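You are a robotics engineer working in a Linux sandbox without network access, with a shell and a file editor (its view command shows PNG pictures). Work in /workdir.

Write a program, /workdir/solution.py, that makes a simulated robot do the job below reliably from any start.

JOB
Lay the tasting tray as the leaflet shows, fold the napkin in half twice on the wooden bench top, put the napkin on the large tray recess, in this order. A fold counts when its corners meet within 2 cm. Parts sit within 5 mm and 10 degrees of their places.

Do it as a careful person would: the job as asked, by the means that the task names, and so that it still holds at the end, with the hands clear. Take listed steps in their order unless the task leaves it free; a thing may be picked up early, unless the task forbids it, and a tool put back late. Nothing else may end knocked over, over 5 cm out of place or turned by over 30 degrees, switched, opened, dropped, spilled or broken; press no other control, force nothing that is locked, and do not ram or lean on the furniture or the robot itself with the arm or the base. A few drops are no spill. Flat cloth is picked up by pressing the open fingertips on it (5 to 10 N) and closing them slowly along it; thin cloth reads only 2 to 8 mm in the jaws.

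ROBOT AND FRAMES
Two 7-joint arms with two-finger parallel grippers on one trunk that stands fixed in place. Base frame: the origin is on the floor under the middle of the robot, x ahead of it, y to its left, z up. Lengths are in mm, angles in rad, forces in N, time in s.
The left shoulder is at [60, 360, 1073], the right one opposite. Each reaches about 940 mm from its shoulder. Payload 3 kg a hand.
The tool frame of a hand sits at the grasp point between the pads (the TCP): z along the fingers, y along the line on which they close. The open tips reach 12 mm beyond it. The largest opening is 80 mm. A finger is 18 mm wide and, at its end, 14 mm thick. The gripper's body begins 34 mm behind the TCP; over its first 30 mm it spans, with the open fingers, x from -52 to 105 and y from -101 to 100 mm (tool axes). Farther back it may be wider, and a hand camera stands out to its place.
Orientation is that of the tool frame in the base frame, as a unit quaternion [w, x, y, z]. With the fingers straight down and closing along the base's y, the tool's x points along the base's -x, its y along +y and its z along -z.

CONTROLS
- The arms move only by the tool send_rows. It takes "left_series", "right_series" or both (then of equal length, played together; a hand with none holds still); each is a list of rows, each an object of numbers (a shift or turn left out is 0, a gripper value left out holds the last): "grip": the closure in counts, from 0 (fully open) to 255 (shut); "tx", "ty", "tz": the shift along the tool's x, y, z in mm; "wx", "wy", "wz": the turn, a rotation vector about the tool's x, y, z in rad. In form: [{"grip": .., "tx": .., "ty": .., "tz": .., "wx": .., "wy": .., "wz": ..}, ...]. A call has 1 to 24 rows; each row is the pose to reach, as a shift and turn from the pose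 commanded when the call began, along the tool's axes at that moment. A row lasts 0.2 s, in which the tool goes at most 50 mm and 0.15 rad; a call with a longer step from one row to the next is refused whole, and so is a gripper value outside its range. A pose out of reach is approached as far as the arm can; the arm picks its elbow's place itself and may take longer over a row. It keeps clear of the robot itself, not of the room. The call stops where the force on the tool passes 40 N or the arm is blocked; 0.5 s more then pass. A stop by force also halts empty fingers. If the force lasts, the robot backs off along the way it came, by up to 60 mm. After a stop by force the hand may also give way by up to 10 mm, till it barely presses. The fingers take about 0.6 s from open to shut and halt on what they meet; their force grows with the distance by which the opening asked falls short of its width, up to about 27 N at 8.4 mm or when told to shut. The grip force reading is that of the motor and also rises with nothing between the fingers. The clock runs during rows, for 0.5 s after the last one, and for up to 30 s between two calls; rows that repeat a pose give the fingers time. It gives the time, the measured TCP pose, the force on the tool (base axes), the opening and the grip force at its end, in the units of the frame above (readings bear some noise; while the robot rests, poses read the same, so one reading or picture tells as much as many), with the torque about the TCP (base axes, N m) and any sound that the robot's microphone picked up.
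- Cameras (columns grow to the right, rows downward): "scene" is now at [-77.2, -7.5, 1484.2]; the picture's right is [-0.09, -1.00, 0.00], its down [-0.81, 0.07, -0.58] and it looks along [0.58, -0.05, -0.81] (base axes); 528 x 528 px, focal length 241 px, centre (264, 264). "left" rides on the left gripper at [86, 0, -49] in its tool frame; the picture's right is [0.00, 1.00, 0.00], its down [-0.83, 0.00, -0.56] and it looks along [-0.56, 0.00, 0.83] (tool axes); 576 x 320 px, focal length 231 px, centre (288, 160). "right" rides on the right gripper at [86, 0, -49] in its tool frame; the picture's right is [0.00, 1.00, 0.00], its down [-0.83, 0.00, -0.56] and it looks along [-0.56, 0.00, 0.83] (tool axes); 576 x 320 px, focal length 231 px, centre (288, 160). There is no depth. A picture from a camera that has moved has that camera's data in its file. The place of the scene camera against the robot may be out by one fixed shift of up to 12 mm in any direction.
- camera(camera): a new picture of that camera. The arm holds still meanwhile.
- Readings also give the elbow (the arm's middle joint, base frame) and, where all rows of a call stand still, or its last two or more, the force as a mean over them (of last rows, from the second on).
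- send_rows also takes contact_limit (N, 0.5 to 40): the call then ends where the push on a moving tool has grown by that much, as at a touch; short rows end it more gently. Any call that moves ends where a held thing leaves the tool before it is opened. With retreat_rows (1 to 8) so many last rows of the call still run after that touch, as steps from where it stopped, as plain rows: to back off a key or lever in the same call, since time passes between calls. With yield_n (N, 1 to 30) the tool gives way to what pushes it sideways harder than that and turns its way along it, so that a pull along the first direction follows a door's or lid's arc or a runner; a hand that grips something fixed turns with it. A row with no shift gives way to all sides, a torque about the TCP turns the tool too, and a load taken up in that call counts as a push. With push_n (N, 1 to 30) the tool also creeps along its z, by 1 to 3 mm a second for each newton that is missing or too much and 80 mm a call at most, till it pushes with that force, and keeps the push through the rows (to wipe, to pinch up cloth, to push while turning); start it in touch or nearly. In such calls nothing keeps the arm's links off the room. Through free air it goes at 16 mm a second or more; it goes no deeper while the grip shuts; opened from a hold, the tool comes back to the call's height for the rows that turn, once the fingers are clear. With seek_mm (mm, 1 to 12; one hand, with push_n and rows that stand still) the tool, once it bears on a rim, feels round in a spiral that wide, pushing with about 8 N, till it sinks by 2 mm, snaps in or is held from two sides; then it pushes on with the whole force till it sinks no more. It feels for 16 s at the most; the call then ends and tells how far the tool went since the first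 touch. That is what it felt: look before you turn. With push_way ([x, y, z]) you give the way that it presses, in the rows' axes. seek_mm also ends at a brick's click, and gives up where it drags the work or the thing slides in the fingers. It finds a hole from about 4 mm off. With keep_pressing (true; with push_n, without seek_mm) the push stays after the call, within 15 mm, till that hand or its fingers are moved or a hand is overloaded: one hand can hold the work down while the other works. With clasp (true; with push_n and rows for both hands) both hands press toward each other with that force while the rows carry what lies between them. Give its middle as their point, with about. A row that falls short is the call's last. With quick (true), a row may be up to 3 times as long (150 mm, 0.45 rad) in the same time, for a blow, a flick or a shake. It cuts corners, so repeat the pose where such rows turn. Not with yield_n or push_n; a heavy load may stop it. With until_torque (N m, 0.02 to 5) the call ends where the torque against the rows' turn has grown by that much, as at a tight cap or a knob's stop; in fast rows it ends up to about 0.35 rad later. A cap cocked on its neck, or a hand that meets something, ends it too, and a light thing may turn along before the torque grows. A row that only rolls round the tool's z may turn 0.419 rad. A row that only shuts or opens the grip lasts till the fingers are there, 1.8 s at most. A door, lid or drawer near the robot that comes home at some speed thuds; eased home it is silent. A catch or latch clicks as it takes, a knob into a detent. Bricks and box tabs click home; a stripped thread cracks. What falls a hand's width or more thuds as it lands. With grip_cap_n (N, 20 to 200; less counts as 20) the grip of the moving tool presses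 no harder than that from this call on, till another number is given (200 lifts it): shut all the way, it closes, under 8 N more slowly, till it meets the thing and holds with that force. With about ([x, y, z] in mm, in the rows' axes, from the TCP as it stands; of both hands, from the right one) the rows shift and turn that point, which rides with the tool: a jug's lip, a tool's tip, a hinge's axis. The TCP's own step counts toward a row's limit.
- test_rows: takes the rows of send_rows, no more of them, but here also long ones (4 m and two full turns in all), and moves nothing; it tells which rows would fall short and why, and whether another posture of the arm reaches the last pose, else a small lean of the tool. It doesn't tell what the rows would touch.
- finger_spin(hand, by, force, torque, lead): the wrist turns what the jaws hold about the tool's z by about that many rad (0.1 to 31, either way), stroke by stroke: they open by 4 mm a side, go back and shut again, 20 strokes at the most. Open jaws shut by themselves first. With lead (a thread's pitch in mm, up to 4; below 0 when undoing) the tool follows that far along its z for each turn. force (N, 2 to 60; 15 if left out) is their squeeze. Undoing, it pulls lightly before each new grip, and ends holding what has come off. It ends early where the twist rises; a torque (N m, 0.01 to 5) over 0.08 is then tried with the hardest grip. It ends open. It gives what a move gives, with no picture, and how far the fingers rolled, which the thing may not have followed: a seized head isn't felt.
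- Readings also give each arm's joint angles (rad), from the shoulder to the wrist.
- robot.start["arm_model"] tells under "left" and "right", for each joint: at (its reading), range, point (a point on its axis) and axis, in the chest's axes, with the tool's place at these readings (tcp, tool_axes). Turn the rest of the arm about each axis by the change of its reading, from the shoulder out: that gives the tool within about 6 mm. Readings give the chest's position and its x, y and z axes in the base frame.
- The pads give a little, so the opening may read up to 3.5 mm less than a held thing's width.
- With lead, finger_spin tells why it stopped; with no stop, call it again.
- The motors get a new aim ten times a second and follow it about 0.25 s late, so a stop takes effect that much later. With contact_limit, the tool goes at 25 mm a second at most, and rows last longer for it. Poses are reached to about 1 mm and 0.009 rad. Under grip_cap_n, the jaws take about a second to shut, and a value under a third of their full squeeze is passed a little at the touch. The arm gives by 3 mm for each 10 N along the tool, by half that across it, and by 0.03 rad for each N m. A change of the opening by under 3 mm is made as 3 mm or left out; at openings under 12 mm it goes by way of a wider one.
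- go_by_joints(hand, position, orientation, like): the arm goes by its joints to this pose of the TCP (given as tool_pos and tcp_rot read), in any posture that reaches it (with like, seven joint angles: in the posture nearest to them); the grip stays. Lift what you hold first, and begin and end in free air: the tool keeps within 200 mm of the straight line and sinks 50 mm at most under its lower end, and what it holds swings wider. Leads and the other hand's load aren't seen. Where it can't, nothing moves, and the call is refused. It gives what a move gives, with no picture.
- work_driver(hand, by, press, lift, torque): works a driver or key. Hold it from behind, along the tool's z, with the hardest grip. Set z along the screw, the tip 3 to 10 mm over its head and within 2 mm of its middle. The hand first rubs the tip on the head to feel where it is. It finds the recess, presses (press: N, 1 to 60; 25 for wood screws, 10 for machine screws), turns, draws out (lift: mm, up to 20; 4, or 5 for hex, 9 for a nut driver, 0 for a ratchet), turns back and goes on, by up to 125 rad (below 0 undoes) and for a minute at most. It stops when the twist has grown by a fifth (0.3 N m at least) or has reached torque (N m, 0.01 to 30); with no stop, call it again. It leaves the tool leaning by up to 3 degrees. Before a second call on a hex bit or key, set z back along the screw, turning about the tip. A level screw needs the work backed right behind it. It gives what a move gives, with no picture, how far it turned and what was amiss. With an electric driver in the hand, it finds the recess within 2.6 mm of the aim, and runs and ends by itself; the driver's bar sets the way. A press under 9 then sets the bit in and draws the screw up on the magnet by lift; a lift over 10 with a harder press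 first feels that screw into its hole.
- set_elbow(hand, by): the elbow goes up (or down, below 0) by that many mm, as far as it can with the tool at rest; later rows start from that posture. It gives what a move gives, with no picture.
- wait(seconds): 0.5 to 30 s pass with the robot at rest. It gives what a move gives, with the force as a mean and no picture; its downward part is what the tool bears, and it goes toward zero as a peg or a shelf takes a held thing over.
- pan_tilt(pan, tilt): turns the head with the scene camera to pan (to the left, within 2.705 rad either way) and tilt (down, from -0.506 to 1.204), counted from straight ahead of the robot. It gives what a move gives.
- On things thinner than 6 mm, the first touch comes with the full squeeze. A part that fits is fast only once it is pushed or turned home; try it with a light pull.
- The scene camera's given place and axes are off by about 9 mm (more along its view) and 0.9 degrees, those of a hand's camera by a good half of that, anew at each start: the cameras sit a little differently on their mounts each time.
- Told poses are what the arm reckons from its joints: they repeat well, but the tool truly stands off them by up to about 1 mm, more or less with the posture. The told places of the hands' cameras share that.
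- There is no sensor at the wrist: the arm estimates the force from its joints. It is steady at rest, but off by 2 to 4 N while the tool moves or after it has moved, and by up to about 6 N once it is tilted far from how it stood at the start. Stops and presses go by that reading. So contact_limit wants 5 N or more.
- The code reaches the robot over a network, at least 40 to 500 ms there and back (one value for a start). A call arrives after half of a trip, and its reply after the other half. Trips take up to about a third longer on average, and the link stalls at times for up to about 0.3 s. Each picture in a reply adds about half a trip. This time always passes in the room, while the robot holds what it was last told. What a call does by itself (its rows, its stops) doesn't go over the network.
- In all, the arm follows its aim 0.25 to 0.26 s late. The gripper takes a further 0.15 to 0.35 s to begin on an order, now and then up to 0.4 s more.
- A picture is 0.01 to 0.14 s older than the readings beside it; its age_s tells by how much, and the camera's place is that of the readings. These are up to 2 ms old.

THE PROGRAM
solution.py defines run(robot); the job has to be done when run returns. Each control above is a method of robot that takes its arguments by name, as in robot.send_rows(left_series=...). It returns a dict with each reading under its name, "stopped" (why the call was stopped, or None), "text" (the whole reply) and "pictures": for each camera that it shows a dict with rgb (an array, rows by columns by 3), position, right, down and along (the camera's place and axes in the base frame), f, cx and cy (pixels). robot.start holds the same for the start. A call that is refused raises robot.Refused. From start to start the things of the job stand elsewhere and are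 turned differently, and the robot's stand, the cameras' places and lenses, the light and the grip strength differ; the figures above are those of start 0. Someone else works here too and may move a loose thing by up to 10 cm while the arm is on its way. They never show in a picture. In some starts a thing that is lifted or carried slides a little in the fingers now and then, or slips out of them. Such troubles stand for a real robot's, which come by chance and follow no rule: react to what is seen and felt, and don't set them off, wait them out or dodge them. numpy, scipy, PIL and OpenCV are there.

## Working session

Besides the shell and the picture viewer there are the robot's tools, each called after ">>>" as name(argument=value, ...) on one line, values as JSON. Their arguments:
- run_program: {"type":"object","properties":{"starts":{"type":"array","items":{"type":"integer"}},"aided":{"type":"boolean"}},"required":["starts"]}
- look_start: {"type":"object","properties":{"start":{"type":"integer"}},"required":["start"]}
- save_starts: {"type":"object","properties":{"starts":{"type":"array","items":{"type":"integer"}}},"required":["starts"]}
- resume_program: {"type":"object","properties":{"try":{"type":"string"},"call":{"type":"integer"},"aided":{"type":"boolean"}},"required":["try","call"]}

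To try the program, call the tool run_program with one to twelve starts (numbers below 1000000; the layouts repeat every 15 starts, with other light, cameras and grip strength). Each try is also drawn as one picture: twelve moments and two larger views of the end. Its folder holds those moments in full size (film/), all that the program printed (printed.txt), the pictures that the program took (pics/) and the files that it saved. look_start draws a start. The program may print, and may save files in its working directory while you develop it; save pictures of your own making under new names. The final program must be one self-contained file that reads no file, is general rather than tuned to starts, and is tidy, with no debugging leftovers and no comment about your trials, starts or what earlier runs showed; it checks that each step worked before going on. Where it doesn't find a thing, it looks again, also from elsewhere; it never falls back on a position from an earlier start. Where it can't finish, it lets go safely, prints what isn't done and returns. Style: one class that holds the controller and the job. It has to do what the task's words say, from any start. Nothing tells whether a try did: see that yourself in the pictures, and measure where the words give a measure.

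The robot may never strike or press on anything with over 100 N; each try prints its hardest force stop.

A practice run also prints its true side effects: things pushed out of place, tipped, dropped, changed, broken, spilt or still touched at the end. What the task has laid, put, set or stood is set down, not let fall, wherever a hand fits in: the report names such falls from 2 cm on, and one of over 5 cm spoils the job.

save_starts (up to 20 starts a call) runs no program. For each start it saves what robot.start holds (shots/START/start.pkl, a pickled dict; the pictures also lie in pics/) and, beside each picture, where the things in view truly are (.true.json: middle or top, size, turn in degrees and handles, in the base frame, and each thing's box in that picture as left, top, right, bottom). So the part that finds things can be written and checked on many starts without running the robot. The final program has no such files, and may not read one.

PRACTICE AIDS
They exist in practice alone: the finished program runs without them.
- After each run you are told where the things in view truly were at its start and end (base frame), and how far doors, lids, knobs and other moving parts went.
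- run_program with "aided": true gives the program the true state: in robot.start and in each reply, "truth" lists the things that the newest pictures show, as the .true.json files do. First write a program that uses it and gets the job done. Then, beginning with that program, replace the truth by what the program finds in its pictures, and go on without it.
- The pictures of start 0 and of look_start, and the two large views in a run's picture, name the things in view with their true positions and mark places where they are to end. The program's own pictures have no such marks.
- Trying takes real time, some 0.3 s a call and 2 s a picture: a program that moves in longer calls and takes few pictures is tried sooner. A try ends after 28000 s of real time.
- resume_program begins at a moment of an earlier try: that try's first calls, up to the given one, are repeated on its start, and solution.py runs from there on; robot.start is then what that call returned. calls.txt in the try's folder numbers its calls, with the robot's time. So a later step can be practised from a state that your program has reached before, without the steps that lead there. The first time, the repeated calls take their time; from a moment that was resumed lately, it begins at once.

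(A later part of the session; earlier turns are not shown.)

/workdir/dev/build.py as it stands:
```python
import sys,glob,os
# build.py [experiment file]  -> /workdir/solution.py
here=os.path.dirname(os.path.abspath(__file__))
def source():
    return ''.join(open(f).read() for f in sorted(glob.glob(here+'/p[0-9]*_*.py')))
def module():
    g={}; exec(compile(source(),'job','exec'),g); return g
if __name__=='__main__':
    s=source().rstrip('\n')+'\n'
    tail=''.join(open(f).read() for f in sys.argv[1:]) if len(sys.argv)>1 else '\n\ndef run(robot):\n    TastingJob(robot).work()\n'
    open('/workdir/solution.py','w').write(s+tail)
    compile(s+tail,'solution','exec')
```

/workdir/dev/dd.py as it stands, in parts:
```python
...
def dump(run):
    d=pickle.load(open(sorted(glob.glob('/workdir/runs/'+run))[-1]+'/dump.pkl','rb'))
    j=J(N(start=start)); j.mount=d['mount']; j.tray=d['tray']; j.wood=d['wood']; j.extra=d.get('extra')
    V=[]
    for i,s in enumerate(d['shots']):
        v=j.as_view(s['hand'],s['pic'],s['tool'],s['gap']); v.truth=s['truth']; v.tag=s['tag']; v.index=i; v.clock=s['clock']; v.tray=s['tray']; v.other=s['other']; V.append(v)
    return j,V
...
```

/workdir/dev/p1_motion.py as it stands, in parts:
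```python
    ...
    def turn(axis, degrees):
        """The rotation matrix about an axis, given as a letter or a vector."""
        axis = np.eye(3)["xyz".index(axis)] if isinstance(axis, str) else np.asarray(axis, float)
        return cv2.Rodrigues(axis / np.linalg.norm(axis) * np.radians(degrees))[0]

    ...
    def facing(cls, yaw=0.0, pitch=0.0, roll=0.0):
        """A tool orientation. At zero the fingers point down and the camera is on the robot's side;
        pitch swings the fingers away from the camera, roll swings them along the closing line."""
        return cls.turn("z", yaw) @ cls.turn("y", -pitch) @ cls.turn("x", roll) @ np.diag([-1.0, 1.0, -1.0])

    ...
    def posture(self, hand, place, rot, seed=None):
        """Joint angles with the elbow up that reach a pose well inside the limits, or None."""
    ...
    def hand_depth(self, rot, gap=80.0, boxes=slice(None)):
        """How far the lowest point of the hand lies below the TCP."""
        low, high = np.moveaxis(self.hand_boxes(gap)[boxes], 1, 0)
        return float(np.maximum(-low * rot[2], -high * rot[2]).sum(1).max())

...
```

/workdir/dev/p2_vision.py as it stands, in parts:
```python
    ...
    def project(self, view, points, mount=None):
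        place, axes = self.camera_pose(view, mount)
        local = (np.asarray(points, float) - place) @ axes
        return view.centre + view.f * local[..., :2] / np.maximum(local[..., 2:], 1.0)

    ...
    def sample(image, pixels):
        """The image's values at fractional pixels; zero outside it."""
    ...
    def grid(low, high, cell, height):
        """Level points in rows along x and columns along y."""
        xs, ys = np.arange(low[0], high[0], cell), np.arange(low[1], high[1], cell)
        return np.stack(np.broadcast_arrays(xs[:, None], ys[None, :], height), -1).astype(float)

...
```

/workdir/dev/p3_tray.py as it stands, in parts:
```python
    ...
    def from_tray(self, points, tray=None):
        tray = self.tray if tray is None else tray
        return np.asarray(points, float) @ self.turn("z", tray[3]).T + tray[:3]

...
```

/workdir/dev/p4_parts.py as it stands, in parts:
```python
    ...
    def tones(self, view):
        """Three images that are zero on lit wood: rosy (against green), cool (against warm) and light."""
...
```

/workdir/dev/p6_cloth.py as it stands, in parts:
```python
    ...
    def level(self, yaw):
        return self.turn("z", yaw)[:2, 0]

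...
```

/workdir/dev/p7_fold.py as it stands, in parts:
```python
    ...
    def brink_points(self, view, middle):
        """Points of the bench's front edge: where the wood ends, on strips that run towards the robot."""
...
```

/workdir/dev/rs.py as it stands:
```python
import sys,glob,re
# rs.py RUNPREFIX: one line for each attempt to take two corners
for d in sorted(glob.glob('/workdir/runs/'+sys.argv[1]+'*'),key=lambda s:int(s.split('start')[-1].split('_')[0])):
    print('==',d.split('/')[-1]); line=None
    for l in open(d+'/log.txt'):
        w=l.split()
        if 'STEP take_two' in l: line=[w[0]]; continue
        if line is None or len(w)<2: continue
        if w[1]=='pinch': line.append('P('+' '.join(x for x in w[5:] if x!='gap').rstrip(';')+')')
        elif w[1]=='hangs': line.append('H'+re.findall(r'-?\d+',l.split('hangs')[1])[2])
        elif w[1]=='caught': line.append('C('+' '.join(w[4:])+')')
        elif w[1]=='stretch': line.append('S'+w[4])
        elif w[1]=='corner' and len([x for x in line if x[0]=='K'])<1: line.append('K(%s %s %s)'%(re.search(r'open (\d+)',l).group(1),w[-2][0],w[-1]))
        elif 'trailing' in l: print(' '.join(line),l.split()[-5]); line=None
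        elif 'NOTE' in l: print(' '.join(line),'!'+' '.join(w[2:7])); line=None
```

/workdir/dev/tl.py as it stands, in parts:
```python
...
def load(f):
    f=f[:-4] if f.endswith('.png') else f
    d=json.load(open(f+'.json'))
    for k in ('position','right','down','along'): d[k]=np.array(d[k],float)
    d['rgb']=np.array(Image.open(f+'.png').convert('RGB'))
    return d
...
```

View /tmp/a.png

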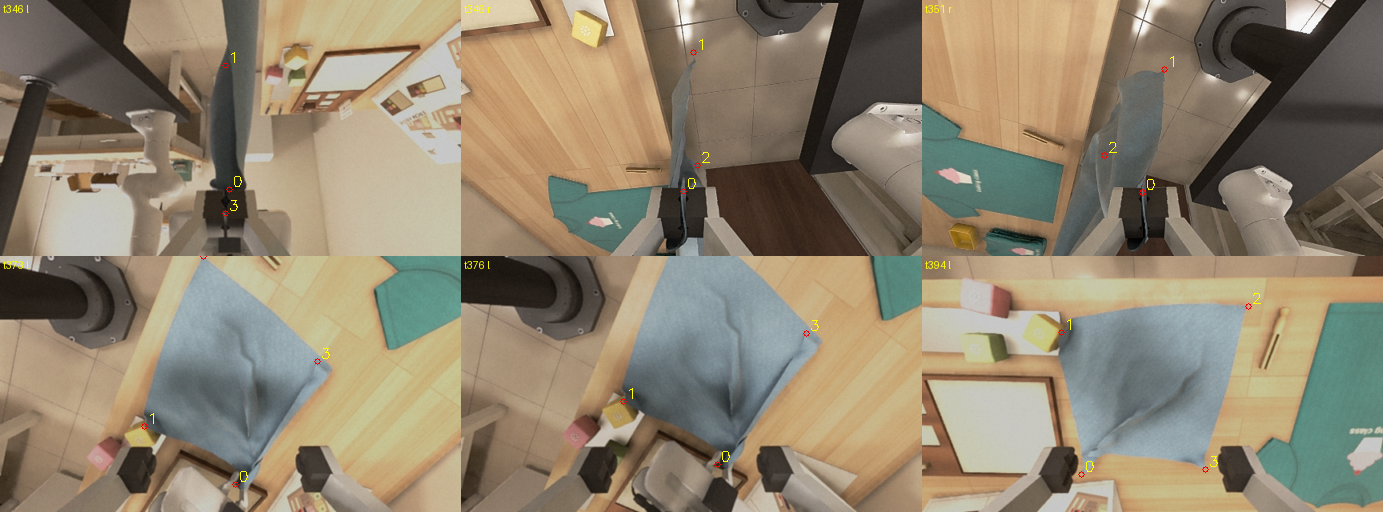

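```bash
cd /workdir/dev; cat dd.py; cat > t_reach.py <<'E'
from dd import *
j,V=dump('052_start3')
for hand in ('right',):
  for h in (25,45,130):
    for yaw in (90,45):
      out=[]
      for ang in (0,8,16,24,32,42,50,60):
        best=0
        for d in range(760,1000,10):
            p=np.r_[np.array([60,-360])+d*j.level(30),740+h]
            rot=j.turn(np.cross(np.r_[j.level(30),0],j.UP),ang)@j.facing(yaw,0)
            if j.posture(hand,p,rot) is not None: best=d
            else: break
        out.append((ang,best,round(max(j.hand_depth(rot,0)+3,j.hand_depth(rot,0,slice(2))+19))))
      print(hand,h,yaw,out)
E
python3 t_reach.py; for s in 3 4 9 12 13 14; do grep -h " lane " ../runs/052_start$s/log.txt; done
```

```text
import build,pickle,numpy as np,cv2,glob
from tl import *
from types import SimpleNamespace as N
np.set_printoptions(precision=1,suppress=True,linewidth=170)
J=build.module()['TastingJob']
start=pickle.load(open('/workdir/shots/0/start.pkl','rb'))
def dump(run):
    d=pickle.load(open(sorted(glob.glob('/workdir/runs/'+run))[-1]+'/dump.pkl','rb'))
    j=J(N(start=start)); j.mount=d['mount']; j.tray=d['tray']; j.wood=d['wood']; j.extra=d.get('extra')
    V=[]
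    for i,s in enumerate(d['shots']):
        v=j.as_view(s['hand'],s['pic'],s['tool'],s['gap']); v.truth=s['truth']; v.tag=s['tag']; v.index=i; v.clock=s['clock']; v.tray=s['tray']; v.other=s['other']; V.append(v)
    return j,V
def zoom(v,box=None,s=3):
    im=v.rgb.astype(np.uint8)
    im=cv2.resize(im,None,fx=s,fy=s,interpolation=cv2.INTER_CUBIC)
    return im
def dots(im,px,s,c,r=1):
    for p in np.reshape(px,(-1,2)):
        if np.isfinite(p).all(): cv2.circle(im,(int(round((p[0]+.5)*s)),int(round((p[1]+.5)*s))),r,c,-1)
right 25 90 [(0, 790, 15), (8, 820, 17), (16, 840, 19), (24, 860, 33), (32, 870, 48), (42, 880, 67), (50, 890, 81), (60, 0, 97)]
right 25 45 [(0, 790, 15), (8, 820, 17), (16, 840, 18), (24, 860, 33), (32, 870, 49), (42, 880, 68), (50, 890, 82), (60, 0, 98)]
right 45 90 [(0, 800, 15), (8, 820, 17), (16, 850, 19), (24, 860, 33), (32, 880, 48), (42, 890, 67), (50, 890, 81), (60, 0, 97)]
right 45 45 [(0, 800, 15), (8, 820, 17), (16, 850, 18), (24, 860, 33), (32, 880, 49), (42, 890, 68), (50, 890, 82), (60, 0, 98)]
right 130 90 [(0, 800, 15), (8, 830, 17), (16, 850, 19), (24, 880, 33), (32, 890, 48), (42, 910, 67), (50, 910, 81), (60, 0, 97)]
right 130 45 [(0, 800, 15), (8, 830, 17), (16, 850, 18), (24, 880, 33), (32, 890, 49), (42, 910, 68), (50, 910, 82), (60, 910, 98)]
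282 lane [751.5 194.8] [550.4  85.2] -0.0
247 lane [719.5 216. ] [549.8 110.2] -0.0
311 lane [701.4 257.2] [490.7 157.6] 1.4
156 lane [717.9 225.3] [549.5 123.5] -0.0
158 lane [719.7 205.6] [549.7 101.7] -0.0
223 lane [715.  231.6] [551.7 130.1] -0.0
```

```bash
cd /workdir/dev; python3 rs.py 042 | cut -c1-200; python3 rs.py 039 | cut -c1-200; cat t_brink.py; cat t_lane.py
```

```text
== 042_start0
== 042_start1
126 P(5.4 c2@43) H-340 C(c0@23) S367 K(113 T c3@8) P(2.2 c3@17 c1@45) S253 TT
521 P(1.9 c0@122) H-280 H-280 C(c3@28) S296 !the napkin is not held
637 P(1.9 c1@55) H-353 C(c3@18) S381 K(79 T c0@5) P(8.1 c0@16 c2@22) !the pinch at a corner
794 P(29.4 c3@36) !the pinch at the napkin's
832 P(9.5 c3@33 c2@41) H-368 C(c0@26) S388 K(101 T c1@7) P(2.2 c1@1) S241 TT
== 042_start2
209 P(7.8 c1@74) H-382 C(c0@22) S389 K(95 T c3@1) P(2.0 c3@13) S245 TT
445 P(2.0 c2@64) H-347 C(c0@26) S377 K(87 T c1@2) P(2.0 c1@8 c3@29) S255 TF
672 P(2.0 c2@66) H-353 C(c0@22) S379 K(92 T c1@5) P(1.8 c1@13) S254 TF
910 P(2.0 c3@18) H-343 C(c1@8) S370 K(63 F c0@5) P(2.2 c0@24) S268 FT
1157 P(7.4 c1@46 c3@67) H-239 H-227 C(c2@26) S228 !the napkin is not held
== 042_start3
221 P(2.4 c3@64) H-299 H-289 C(c1@34) S327 K(84 T c0@1) P(2.1 c0@20) S251 TT
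454 P(8.4 c2@81) H-280 H-275 C(c3@28 c0@59) S281 !the napkin is not held
563 P(1.8 c1@65) H-355 C(c3@19) S383 K(103 T c2@11) P(2.1 c0@24 c2@24) S275 TT
850 P(2.1 c1@36 c0@49) H-347 H-347 C(c3@33) S370 K(96 T c0@5) P(7.0 c0@17 c2@23) !the pinch at a corner
1025 P(1.8 c1@57) H-342 C(c3@20) S367 K(94 T c0@8) P(2.4 c2@15 c0@20) S251 TF
== 042_start4
195 P(2.0 c2@69) H-350 C(c0@27) S380 K(95 T c3@2) P(2.0 c3@13 c1@47) S268 TT
499 P(1.9 c1@33 c0@35) H-331 C(c2@24 c3@58) S356 K(108 T c3@6) P(1.9 c3@26 c1@69) S238 TT
670 P(3.1 c1@56 c2@58) H-350 C(c0@33) S360 K(135 F c1@19) P(1.5 c3@27 c1@27) S234 TF
883 P(6.8 c2@64) H-362 C(c0@30 c3@53) S384 K(92 T c3@3) P(2.0 c3@15 c1@31) S254 TF
1102 P(3.1 c0@39 c1@67) H-338 C(c2@31) S353 K(95 T c3@5) P(2.0 c3@17 c1@38) S260 FT
== 042_start5
169 P(2.1 c2@51) H-295 H-293 C(c0@28) S331 K(95 T c3@1) P(2.0 c3@14 c1@39) S269 TT
381 P(8.8 c1@54 c3@58) H-308 H-306 C(c0@35) S331 K(149 F c3@6) P(2.0 c3@27 c1@28) S268 FF
554 P(2.4 c3@40 c0@69) H-236 H-209 C(c2@26 c3@59) S199 !the napkin is not held
654 P(2.2 c0@81) H-326 C(c2@19) S352 K(101 T c1@3) P(2.1 c3@14 c1@18) S266 TT
1014 P(8.5 c3@116) H-256 H-251 C(c3@21 c2@54) S222 !the napkin is not held
1131 P(30.2 c3@92) !the pinch at the napkin's
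== 042_start6
351 P(1.9 c2@71) H-284 H-278 C(c1@34 c0@34) S288 !the napkin is not held
482 P(2.0 c2@70) H-362 C(c0@25) S377 K(91 T c3@1) P(1.9 c3@10 c1@30) S260 TT
722 P(2.6 c0@40 c1@43) H-314 H-304 H-304 H-304 !the hanging tip of the
898 P(3.4 c3@62) H-165 H-150 C(c1@80) S180 !the napkin is not held
1025 P(2.5 c1@18 c0@57) H-233 H-230 C(c0@27) S214 !the napkin is not held
1147 P(3.0 c2@69) H-337 C(c0@14) S350 K(108 T c1@9) P(2.2 c3@13 c1@18) S262 !the napkin is not in
== 042_start7
399 P(7.0 c3@70) H-300 H-298 C(c2@22 c1@23) S328 K(87 T c2@37) !a hand was stopped on
531 P(1.8 c3@38) H-334 C(c1@20 c2@48) S367 K(89 T c2@2) !a hand was stopped on
647 P(2.9 c2@23 c1@40) H-265 H-239 C(c3@26) S250 !the napkin is not held
754 P(2.2 c3@43) H-305 H-293 C(c1@57) S303 !the napkin is not held
854 P(2.2 c3@44 c2@62) H-262 H-257 C(c1@48 c0@65) S284 !the napkin is not held
955 P(8.5 c1@13) H-413 H-413 C(c3@26) S433 K(82 T c2@3) P(2.0 c2@17 c0@19) S256 TT
== 042_start8
335 P(2.8 c2@56) H-287 H-284 C(c0@20) S294 !the napkin is not held
449 P(2.0 c2@77) H-344 C(c0@21) S378 K(97 T c1@4) P(2.2 c1@13) S242 TT
679 P(2.2 c3@38 c0@44) H-359 C(c2@15) S379 K(96 T c1@3) P(2.0 c1@4 c3@21) S247 TT
987 P(2.5 c2@115) H-274 H-253 H-254 H-256 !the hanging tip of the
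1143 P(2.2 c1@18 c0@22) H-233 H-197 C(c1@40 c0@57) S210 !the napkin is not held
== 042_start11
182 P(2.2 c3@26) H-373 C(c1@30) S398 K(86 T c0@1) P(2.2 c2@14 c0@19) S244 TT
397 P(9.0 c1@101) H-278 H-272 C(c3@36) S303 !the napkin is not held
513 P(1.8 c1@82) H-337 C(c3@32 c0@53) S363 K(89 T c0@4) P(2.2 c0@24 c2@34) S242 TF
672 P(1.8 c1@71) H-335 C(c3@25) S368 K(117 F c0@16) P(2.2 c0@27 c1@51) S255 TT
882 P(9.4 c1@68) H-356 C(c2@21) S384 K(124 F c3@38) !the napkin's corner is not
1008 P(5.0 c3@69) H-262 H-268 C(c2@30) S294 !the napkin is not held
1121 P(1.4 c3@68) H-260 H-261 C(c0@25 c3@26) S269 !the napkin is not held
== 042_start12
154 P(2.1 c3@63) H-319 C(c1@17) S354 K(85 T c0@1) P(2.1 c0@20) S256 TT
386 P(9.2 c2@118) H-284 H-269 C(c0@32) S277 !the napkin is not held
493 P(1.9 c3@41) H-238 H-221 C(c3@17 c1@58) S235 !the napkin is not held
591 P(3.4 c2@55 c1@68) H-313 H-310 C(c3@25) S326 K(90 T c0@3) P(2.1 c0@22 c2@56) S263 TT
898 P(3.6 c1@115) H-280 H-271 C(c2@21 c3@61) S283 !the napkin is not held
1003 P(6.5 c2@81) H-277 H-277 C(c0@19) S278 !the napkin is not held
1105 P(2.7 c0@27) H-382 C(c2@21) S397 K(97 T c1@3) P(3.6 c3@4 c1@14) !the pinch at a corner
== 042_start13
165 P(1.9 c3@66) H-306 H-307 C(c1@25) S335 K(84 T c0@1) P(2.2 c0@20) S256 TT
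381 P(30.2 c0@161) !the pinch at the napkin's
406 P(3.1 c0@40 c3@59) H-360 C(c2@36) S387 K(84 T c1@2) P(1.9 c1@10) S242 TT
620 P(2.4 c1@131) H-270 H-255 H-254 H-254 !the hanging tip of the
761 P(29.8 c2@118) !the pinch at the napkin's
792 P(14.6 c2@85) H-296 H-295 C(c0@19) S328 K(128 F c3@14) P(1.9 c3@20 c1@27) S238 TF
968 P(7.7 c3@27 c0@37) H-269 H-263 C(c1@29) S255 !the napkin is not held
1068 P(30.2 c1@113) !the pinch at the napkin's
1098 P(1.9 c0@25 c3@63) H-313 H-310 C(c1@31) S342 K(93 T c0@4) P(2.2 c0@20 c2@29) S240 TT
1361 P(7.2 c0@147) H-245 H-244 C(c2@29 c1@31) S266 !the napkin is not held
== 039_start0
270 P(2.4 c3@69) H-321 C(c1@22) S355 K(83 T c0@1) P(2.0 c0@18) S254 TT
508 P(3.1 c0@19 c1@60) H-242 H-236 C(c1@28) S239 K(134 F c3@89) !a hand was stopped on
639 P(3.1 c0@19 c3@38) H-307 H-307 C(c2@16) S322 K(78 T c1@5) P(2.0 c1@9 c3@36) S294 TF
808 P(3.1 c0@28 c2@50) H-302 H-296 C(c0@20 c3@53) S329 K(81 T c3@1) P(2.0 c3@10) S263 TT
1069 P(4.4 c1@64) H-262 H-244 C(c3@25 c2@42) S250 K(86 T c0@18) P(3.1 c0@18 c1@69) S278 FF
== 039_start1
127 P(2.2 c2@45) H-334 C(c0@25) S356 K(116 F c3@9) P(8.1 c3@16 c1@26) S231 TF
323 P(2.2 c2@66) H-283 H-277 C(c1@36) S285 K(91 F c3@41) P(3.0 c3@37 c2@56) S294 FF
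524 P(5.9 c2@58) H-250 H-238 C(c1@30) S236 K(73 F c0@6) P(2.2 c0@18 c2@37) S250 TT
815 P(8.9 c1@30) H-283 H-268 C(c0@24 c3@54) S290 K(59 F c0@10) !a hand was stopped on
970 P(8.9 c2@46) H-291 H-290 C(c0@29) S319 K(89 T c3@2) P(2.2 c3@12 c1@22) S246 TT
== 039_start4
199 P(2.0 c2@68) H-356 C(c0@24) S384 K(95 T c3@1) P(2.0 c3@13 c1@47) S254 TT
452 P(7.3 c1@63) H-344 C(c3@28) S377 K(82 T c0@3) P(2.0 c0@16) S243 TT
== 039_start5
170 P(2.1 c2@46) H-357 C(c0@25) S369 K(88 T c3@3) P(2.0 c3@13 c2@58) S256 TT
323 P(6.2 c2@45) H-214 H-196 C(c3@21) S204 K(90 T c0@27) !a hand was stopped on
450 P(30.1 c1@75) !the pinch at the napkin's
484 P(30.4 c1@76) !the pinch at the napkin's
517 P(2.9 c1@40 c0@62) H-208 H-184 C(c3@6 c1@51) S202 K(74 F c2@5) P(7.6 c1@21 c2@27) S294 FF
== 039_start7
288 P(6.8 c1@82) H-304 H-293 C(c1@15 c2@51) S324 K(90 T c2@2) P(2.0 c2@21) S272 TT
662 P(2.0 c3@30 c1@41) H-259 H-248 C(c2@22) S242 K(141 F c0@55) P(6.5 c0@41) S294 FF
836 P(2.3 c0@48) H-233 H-225 C(c2@23) S218 K(80 T c1@3) P(1.8 c1@10 c3@23) S273 TT
1108 P(2.2 c3@31 c2@43) H-295 H-289 C(c0@103) S286 K(79 T c1@2) !a hand was stopped on
1236 P(2.5 c1@43) H-217 H-208 C(c2@25 c3@66) S242 K(81 T c3@4) !a hand was stopped on
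== 039_start8
345 P(2.5 c2@55) H-291 H-288 C(c0@22) S299 K(157 F c1@19) P(3.1 c1@26 c2@58) S203 TF
534 P(2.2 c2@40 c1@61) H-244 H-208 H-208 H-201 C(c1@60) S197 K(100 T c1@8) !a hand was stopped on
717 P(2.8 c1@70) H-316 H-305 H-313 C(c3@44) S318 K(98 T c0@3) !a hand was stopped on
886 P(9.8 c0@55) H-223 H-214 C(c1@26) S245 K(92 T c0@12) P(30.2 c0@47) !a hand was stopped on
1066 P(2.5 c3@51) H-218 H-205 C(c0@36) S242 K(82 T c1@3) P(2.2 c1@13 c3@62) S270 TF
== 039_start11
177 P(5.0 c3@29) H-375 C(c1@31) S406 K(85 T c0@2) P(2.2 c0@19 c2@68) S254 TT
== 039_start12
160 P(2.1 c3@66) H-323 C(c1@25) S356 K(85 T c0@0) P(2.1 c0@21) S276 TT
from dd import *
for run in ('036_start14','032_start0','032_start1','032_start4','032_start5','032_start7','032_start11','032_start12','032_start14'):
    j,V=dump(run); out=[]
    for v in V:
        p,A=j.camera_pose(v)
        if v.hand=='left' and 540<p[0]<640 and p[2]>950 and A[2,2]<-0.85 and abs(j.heading(v.tool[1][:,1])-90)<10:
            P=np.array(j.brink_points(v,np.array([630.,p[1]])))
            out.append((int(p[0]),P[:,0].astype(int).tolist() if len(P) else []))
    print(run,out[:3])
from dd import *
import time
for run,by in [('018_start1',370),('018_start5',270),('018_start8',370),('018_start11',370)]:
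    j,V=dump(run)
    v=([v for v in V if 'survey' in v.tag] or V)[0]
    t=time.time(); j.find_lane(v); print(run,j.lane-[0,by],j.tray[:2]-[0,by],'%.1fs'%(time.time()-t))
    o=j.napkin_outline(v); print(o.sure.mean(), [(c.tip.round(),round(c.opening),c.clean) for c in j.corners(o)]); print([(h.tip.round(),e) for h,e in j.first_holds(o)], j.near_edge(o))
```

```bash
cd /workdir/dev; cat > t_size.py <<'E'
import pickle,glob,numpy as np
for d in sorted(glob.glob('/workdir/runs/042*')+glob.glob('/workdir/runs/039*')):
    try: D=pickle.load(open(d+'/dump.pkl','rb'))
    except: continue
    L=[]
    for s in D['shots']:
        if 'trailing' in s['tag']:
            for t in s['truth']:
                if t['name']=='napkin':
                    C=np.array(t['own_corners'],float); k=np.argsort(C[:,2])[:2]
                    if C[k,2].max()<743: L.append(round(np.linalg.norm(C[k[0]]-C[k[1]])))
    print(d[-12:],L[::2])
E
python3 t_size.py; cat > t_b2.py <<'E'
from dd import *
j,V=dump('052_start9')
for v in V:
    if 'find_brink' in v.tag:
        j.tray=v.tray; m=j.from_tray((-170,400,0))[:2]
        print(v.index,np.array(j.brink_points(v,m)).round().tolist())
        cells=j.grid(m+[-200,-140],m+[100,140],1.0,j.bench); im=j.sample(v.rgb,j.project(v,cells))
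        bands=np.median(j.sample(j.tones(v),j.project(v,cells)).reshape(len(cells),-1,40,3),2)
        print(m, np.round(bands[0:130:8,3],2).tolist())
        cv2.imwrite('/tmp/a.png',np.hstack([cv2.resize(im[::-1,::-1,::-1],(300,320)),v.rgb[::-1,::-1,::-1]]))
E
python3 t_b2.py
```

```text
s/039_start0 [279]
s/039_start1 []
/039_start11 [312]
/039_start12 []
s/039_start4 [311]
s/039_start5 [83]
s/039_start7 [303, 21]
s/039_start8 [133, 133, 217]
s/042_start0 []
s/042_start1 []
/042_start11 [313]
/042_start12 [312, 301]
/042_start13 []
s/042_start2 [281, 283, 292]
s/042_start3 [311]
s/042_start4 [312]
s/042_start5 []
s/042_start6 []
s/042_start7 []
s/042_start8 [304]
36 [[491.0, 138.0], [484.0, 218.0], [488.0, 258.0]]
[646.2 218.4] [[-0.029999999329447746, 0.14000000059604645, -0.6299999952316284], [-0.019999999552965164, 0.15000000596046448, -0.5199999809265137], [-0.029999999329447746, 0.12999999523162842, -0.3799999952316284], [-0.019999999552965164, 0.12999999523162842, -0.3100000023841858], [-0.019999999552965164, 0.12999999523162842, -0.25999999046325684], [-0.009999999776482582, 0.12999999523162842, -0.23000000417232513], [-0.019999999552965164, 0.12999999523162842, -0.2199999988079071], [-0.019999999552965164, 0.12999999523162842, -0.2199999988079071], [-0.019999999552965164, 0.12999999523162842, -0.2199999988079071], [-0.009999999776482582, 0.12999999523162842, -0.23000000417232513], [-0.019999999552965164, 0.12999999523162842, -0.2199999988079071], [-0.019999999552965164, 0.12999999523162842, -0.20000000298023224], [-0.019999999552965164, 0.12999999523162842, -0.18000000715255737], [-0.019999999552965164, 0.09000000357627869, -0.10999999940395355], [-0.009999999776482582, 0.05999999865889549, 0.15000000596046448], [-0.009999999776482582, 0.05999999865889549, 0.1599999964237213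], [-0.0, 0.05999999865889549, 0.12999999523162842]][ WARN:0@1.061] global loadsave.cpp:1063 imwrite_ Unsupported depth image for selected encoder is fallbacked to CV_8U.
```

View /tmp/a.png

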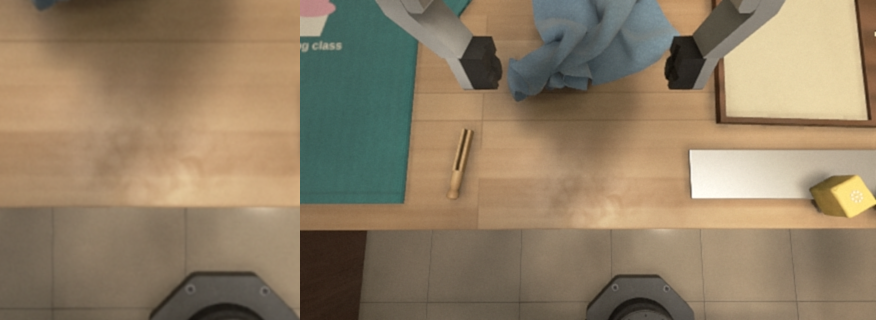

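```bash
cd /workdir/dev; cat p2_vision.py
```

```text
    # ------------------------------------------------------------------ pictures

    def as_view(self, hand, picture, tool, gap):
        """A hand camera's picture with all that is needed to measure in it."""
        rgb = np.asarray(picture["rgb"], np.float32)[..., :3]
        view = Record(hand=hand, rgb=rgb, smooth=cv2.GaussianBlur(rgb, (0, 0), 0.7), tool=tool, gap=gap,
                      place=np.array(picture["position"], float), f=float(picture["f"]),
                      axes=Rotation.from_matrix(np.array([picture[k] for k in ("right", "down", "along")]).T).as_matrix(),
                      centre=np.array([picture["cx"], picture["cy"]], float) - 0.5)
        view.clear = self.clear_of_fingers(view)
        return view

    def shoot(self, hand):
        picture = self.robot.camera(camera=hand)["pictures"][hand]
        return self.as_view(hand, picture, self.pose(hand), self.gap(hand))

    def camera_pose(self, view, mount=None):
        """Where the camera truly is: its told pose corrected by the measured error of its mount."""
        mount = self.mount[view.hand] if mount is None else mount
        return view.place + view.axes @ mount[:3], view.axes @ cv2.Rodrigues(np.radians(mount[3:]))[0]

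    def project(self, view, points, mount=None):
        place, axes = self.camera_pose(view, mount)
        local = (np.asarray(points, float) - place) @ axes
        return view.centre + view.f * local[..., :2] / np.maximum(local[..., 2:], 1.0)

    def rays(self, view, pixels):
        place, axes = self.camera_pose(view)
        flat = (np.asarray(pixels, float) - view.centre) / view.f
        return place, self.unit(np.concatenate([flat, np.ones_like(flat[..., :1])], -1) @ axes.T)

    def on_level(self, view, pixels, height):
        """The points at this height that the pixels show."""
        place, ways = self.rays(view, pixels)
        return place + ways * (height - place[2]) / np.minimum(ways[..., 2:], -1e-3)

    @staticmethod
    def sample(image, pixels):
        """The image's values at fractional pixels; zero outside it."""
        flat = np.asarray(pixels, np.float32).reshape(-1, 2)
        width = 1024
        padded = np.zeros((-(-len(flat) // width) * width, 2), np.float32)
        padded[:len(flat)] = np.clip(flat, -1e4, 1e4)
        values = cv2.remap(image.astype(np.float32, copy=False), padded.reshape(-1, width, 2), None, cv2.INTER_LINEAR)
        return values.reshape(len(padded), -1)[:len(flat)].reshape(np.shape(pixels)[:-1] + image.shape[2:])

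    def clear_of_fingers(self, view):
        """A mask of the pixels that the hand's own fingers do not cover."""
        mask = np.ones(view.rgb.shape[:2], np.uint8)
        place, rot = view.tool
        slack = 1.5 if self.mount[view.hand].any() else 9.0
        for side in (-1, 1):
            corners = [(x * (half + slack), side * (view.gap / 2 + y), z)
                       for z, half, inner, outer in ((self.TIP + slack, 9, 0, 14), (-10, 9, 0, 17), (-34, 11, 0, 28))
                       for x in (-1, 1) for y in (inner - slack, outer + slack)]
            pixels = self.project(view, place + np.array(corners) @ rot.T)
            cv2.fillConvexPoly(mask, cv2.convexHull(np.round(pixels).astype(np.int32)), 0)
        mask[:2], mask[-2:], mask[:, :2], mask[:, -2:] = 0, 0, 0, 0
        return mask.astype(np.float32)

    def look_at(self, hand, target, distance, yaw=0.0, pitch=0.0, nearby=(0,)):
        """A picture of a point from a distance, from the first of the nearby pitches within reach, or None."""
        for extra in nearby:
            rot = self.facing(yaw, pitch + extra)
            place = np.asarray(target, float) - rot @ (self.CAMERA_IN_TOOL + distance * np.array([-0.56, 0.0, 0.83]))
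            if self.travel(hand, place, rot):
                return self.shoot(hand)
        return None

    @staticmethod
    def grid(low, high, cell, height):
        """Level points in rows along x and columns along y."""
        xs, ys = np.arange(low[0], high[0], cell), np.arange(low[1], high[1], cell)
        return np.stack(np.broadcast_arrays(xs[:, None], ys[None, :], height), -1).astype(float)

    def edge_offsets(self, view, pixels, normals, reach, image, sign):
        """How far along each normal the image has its steepest step, and how steep that is.
        sign 1 wants it brighter along the normal, -1 darker and 0 takes any change of colour."""
        steps = np.arange(-reach - 1, reach + 1.25, 0.5)
        along = np.array([-1.0, 0.0, 1.0])[:, None, None, None] * normals[:, None, ::-1] * [1, -1]
        line = pixels[:, None] + steps[:, None] * normals[:, None]
        profile = self.sample(image, line + along).mean(0)
        slope = profile[:, 2:] - profile[:, :-2]
        slope = sign * slope if sign else np.linalg.norm(slope, axis=-1)
        best = np.argmax(slope * (1 - 0.3 * (steps[1:-1] / (reach + 1)) ** 2), 1)
        inner = np.clip(best, 1, slope.shape[1] - 2)
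        before, peak, after = (slope[np.arange(len(best)), inner + k] for k in (-1, 0, 1))
        shift = np.clip(0.5 * (before - after) / np.minimum(before - 2 * peak + after, -1e-6), -1, 1)
        seen = (self.sample(view.clear, line).min(1) > 0.99) & (best == inner)
        return steps[1:-1][inner] + 0.5 * shift, np.where(seen, peak, 0.0)

    def image_normals(self, view, points, tangents, outward):
        """The pixels of points on edges, and the edges' normals in the picture, on the outward side."""
        pixels = self.project(view, points)
        normals = self.unit(self.project(view, points + tangents) - pixels)[:, ::-1] * [1, -1]
        side = np.sum(normals * (self.project(view, points + outward) - pixels), 1)
        return pixels, normals * np.where(side < 0, -1, 1)[:, None]
```

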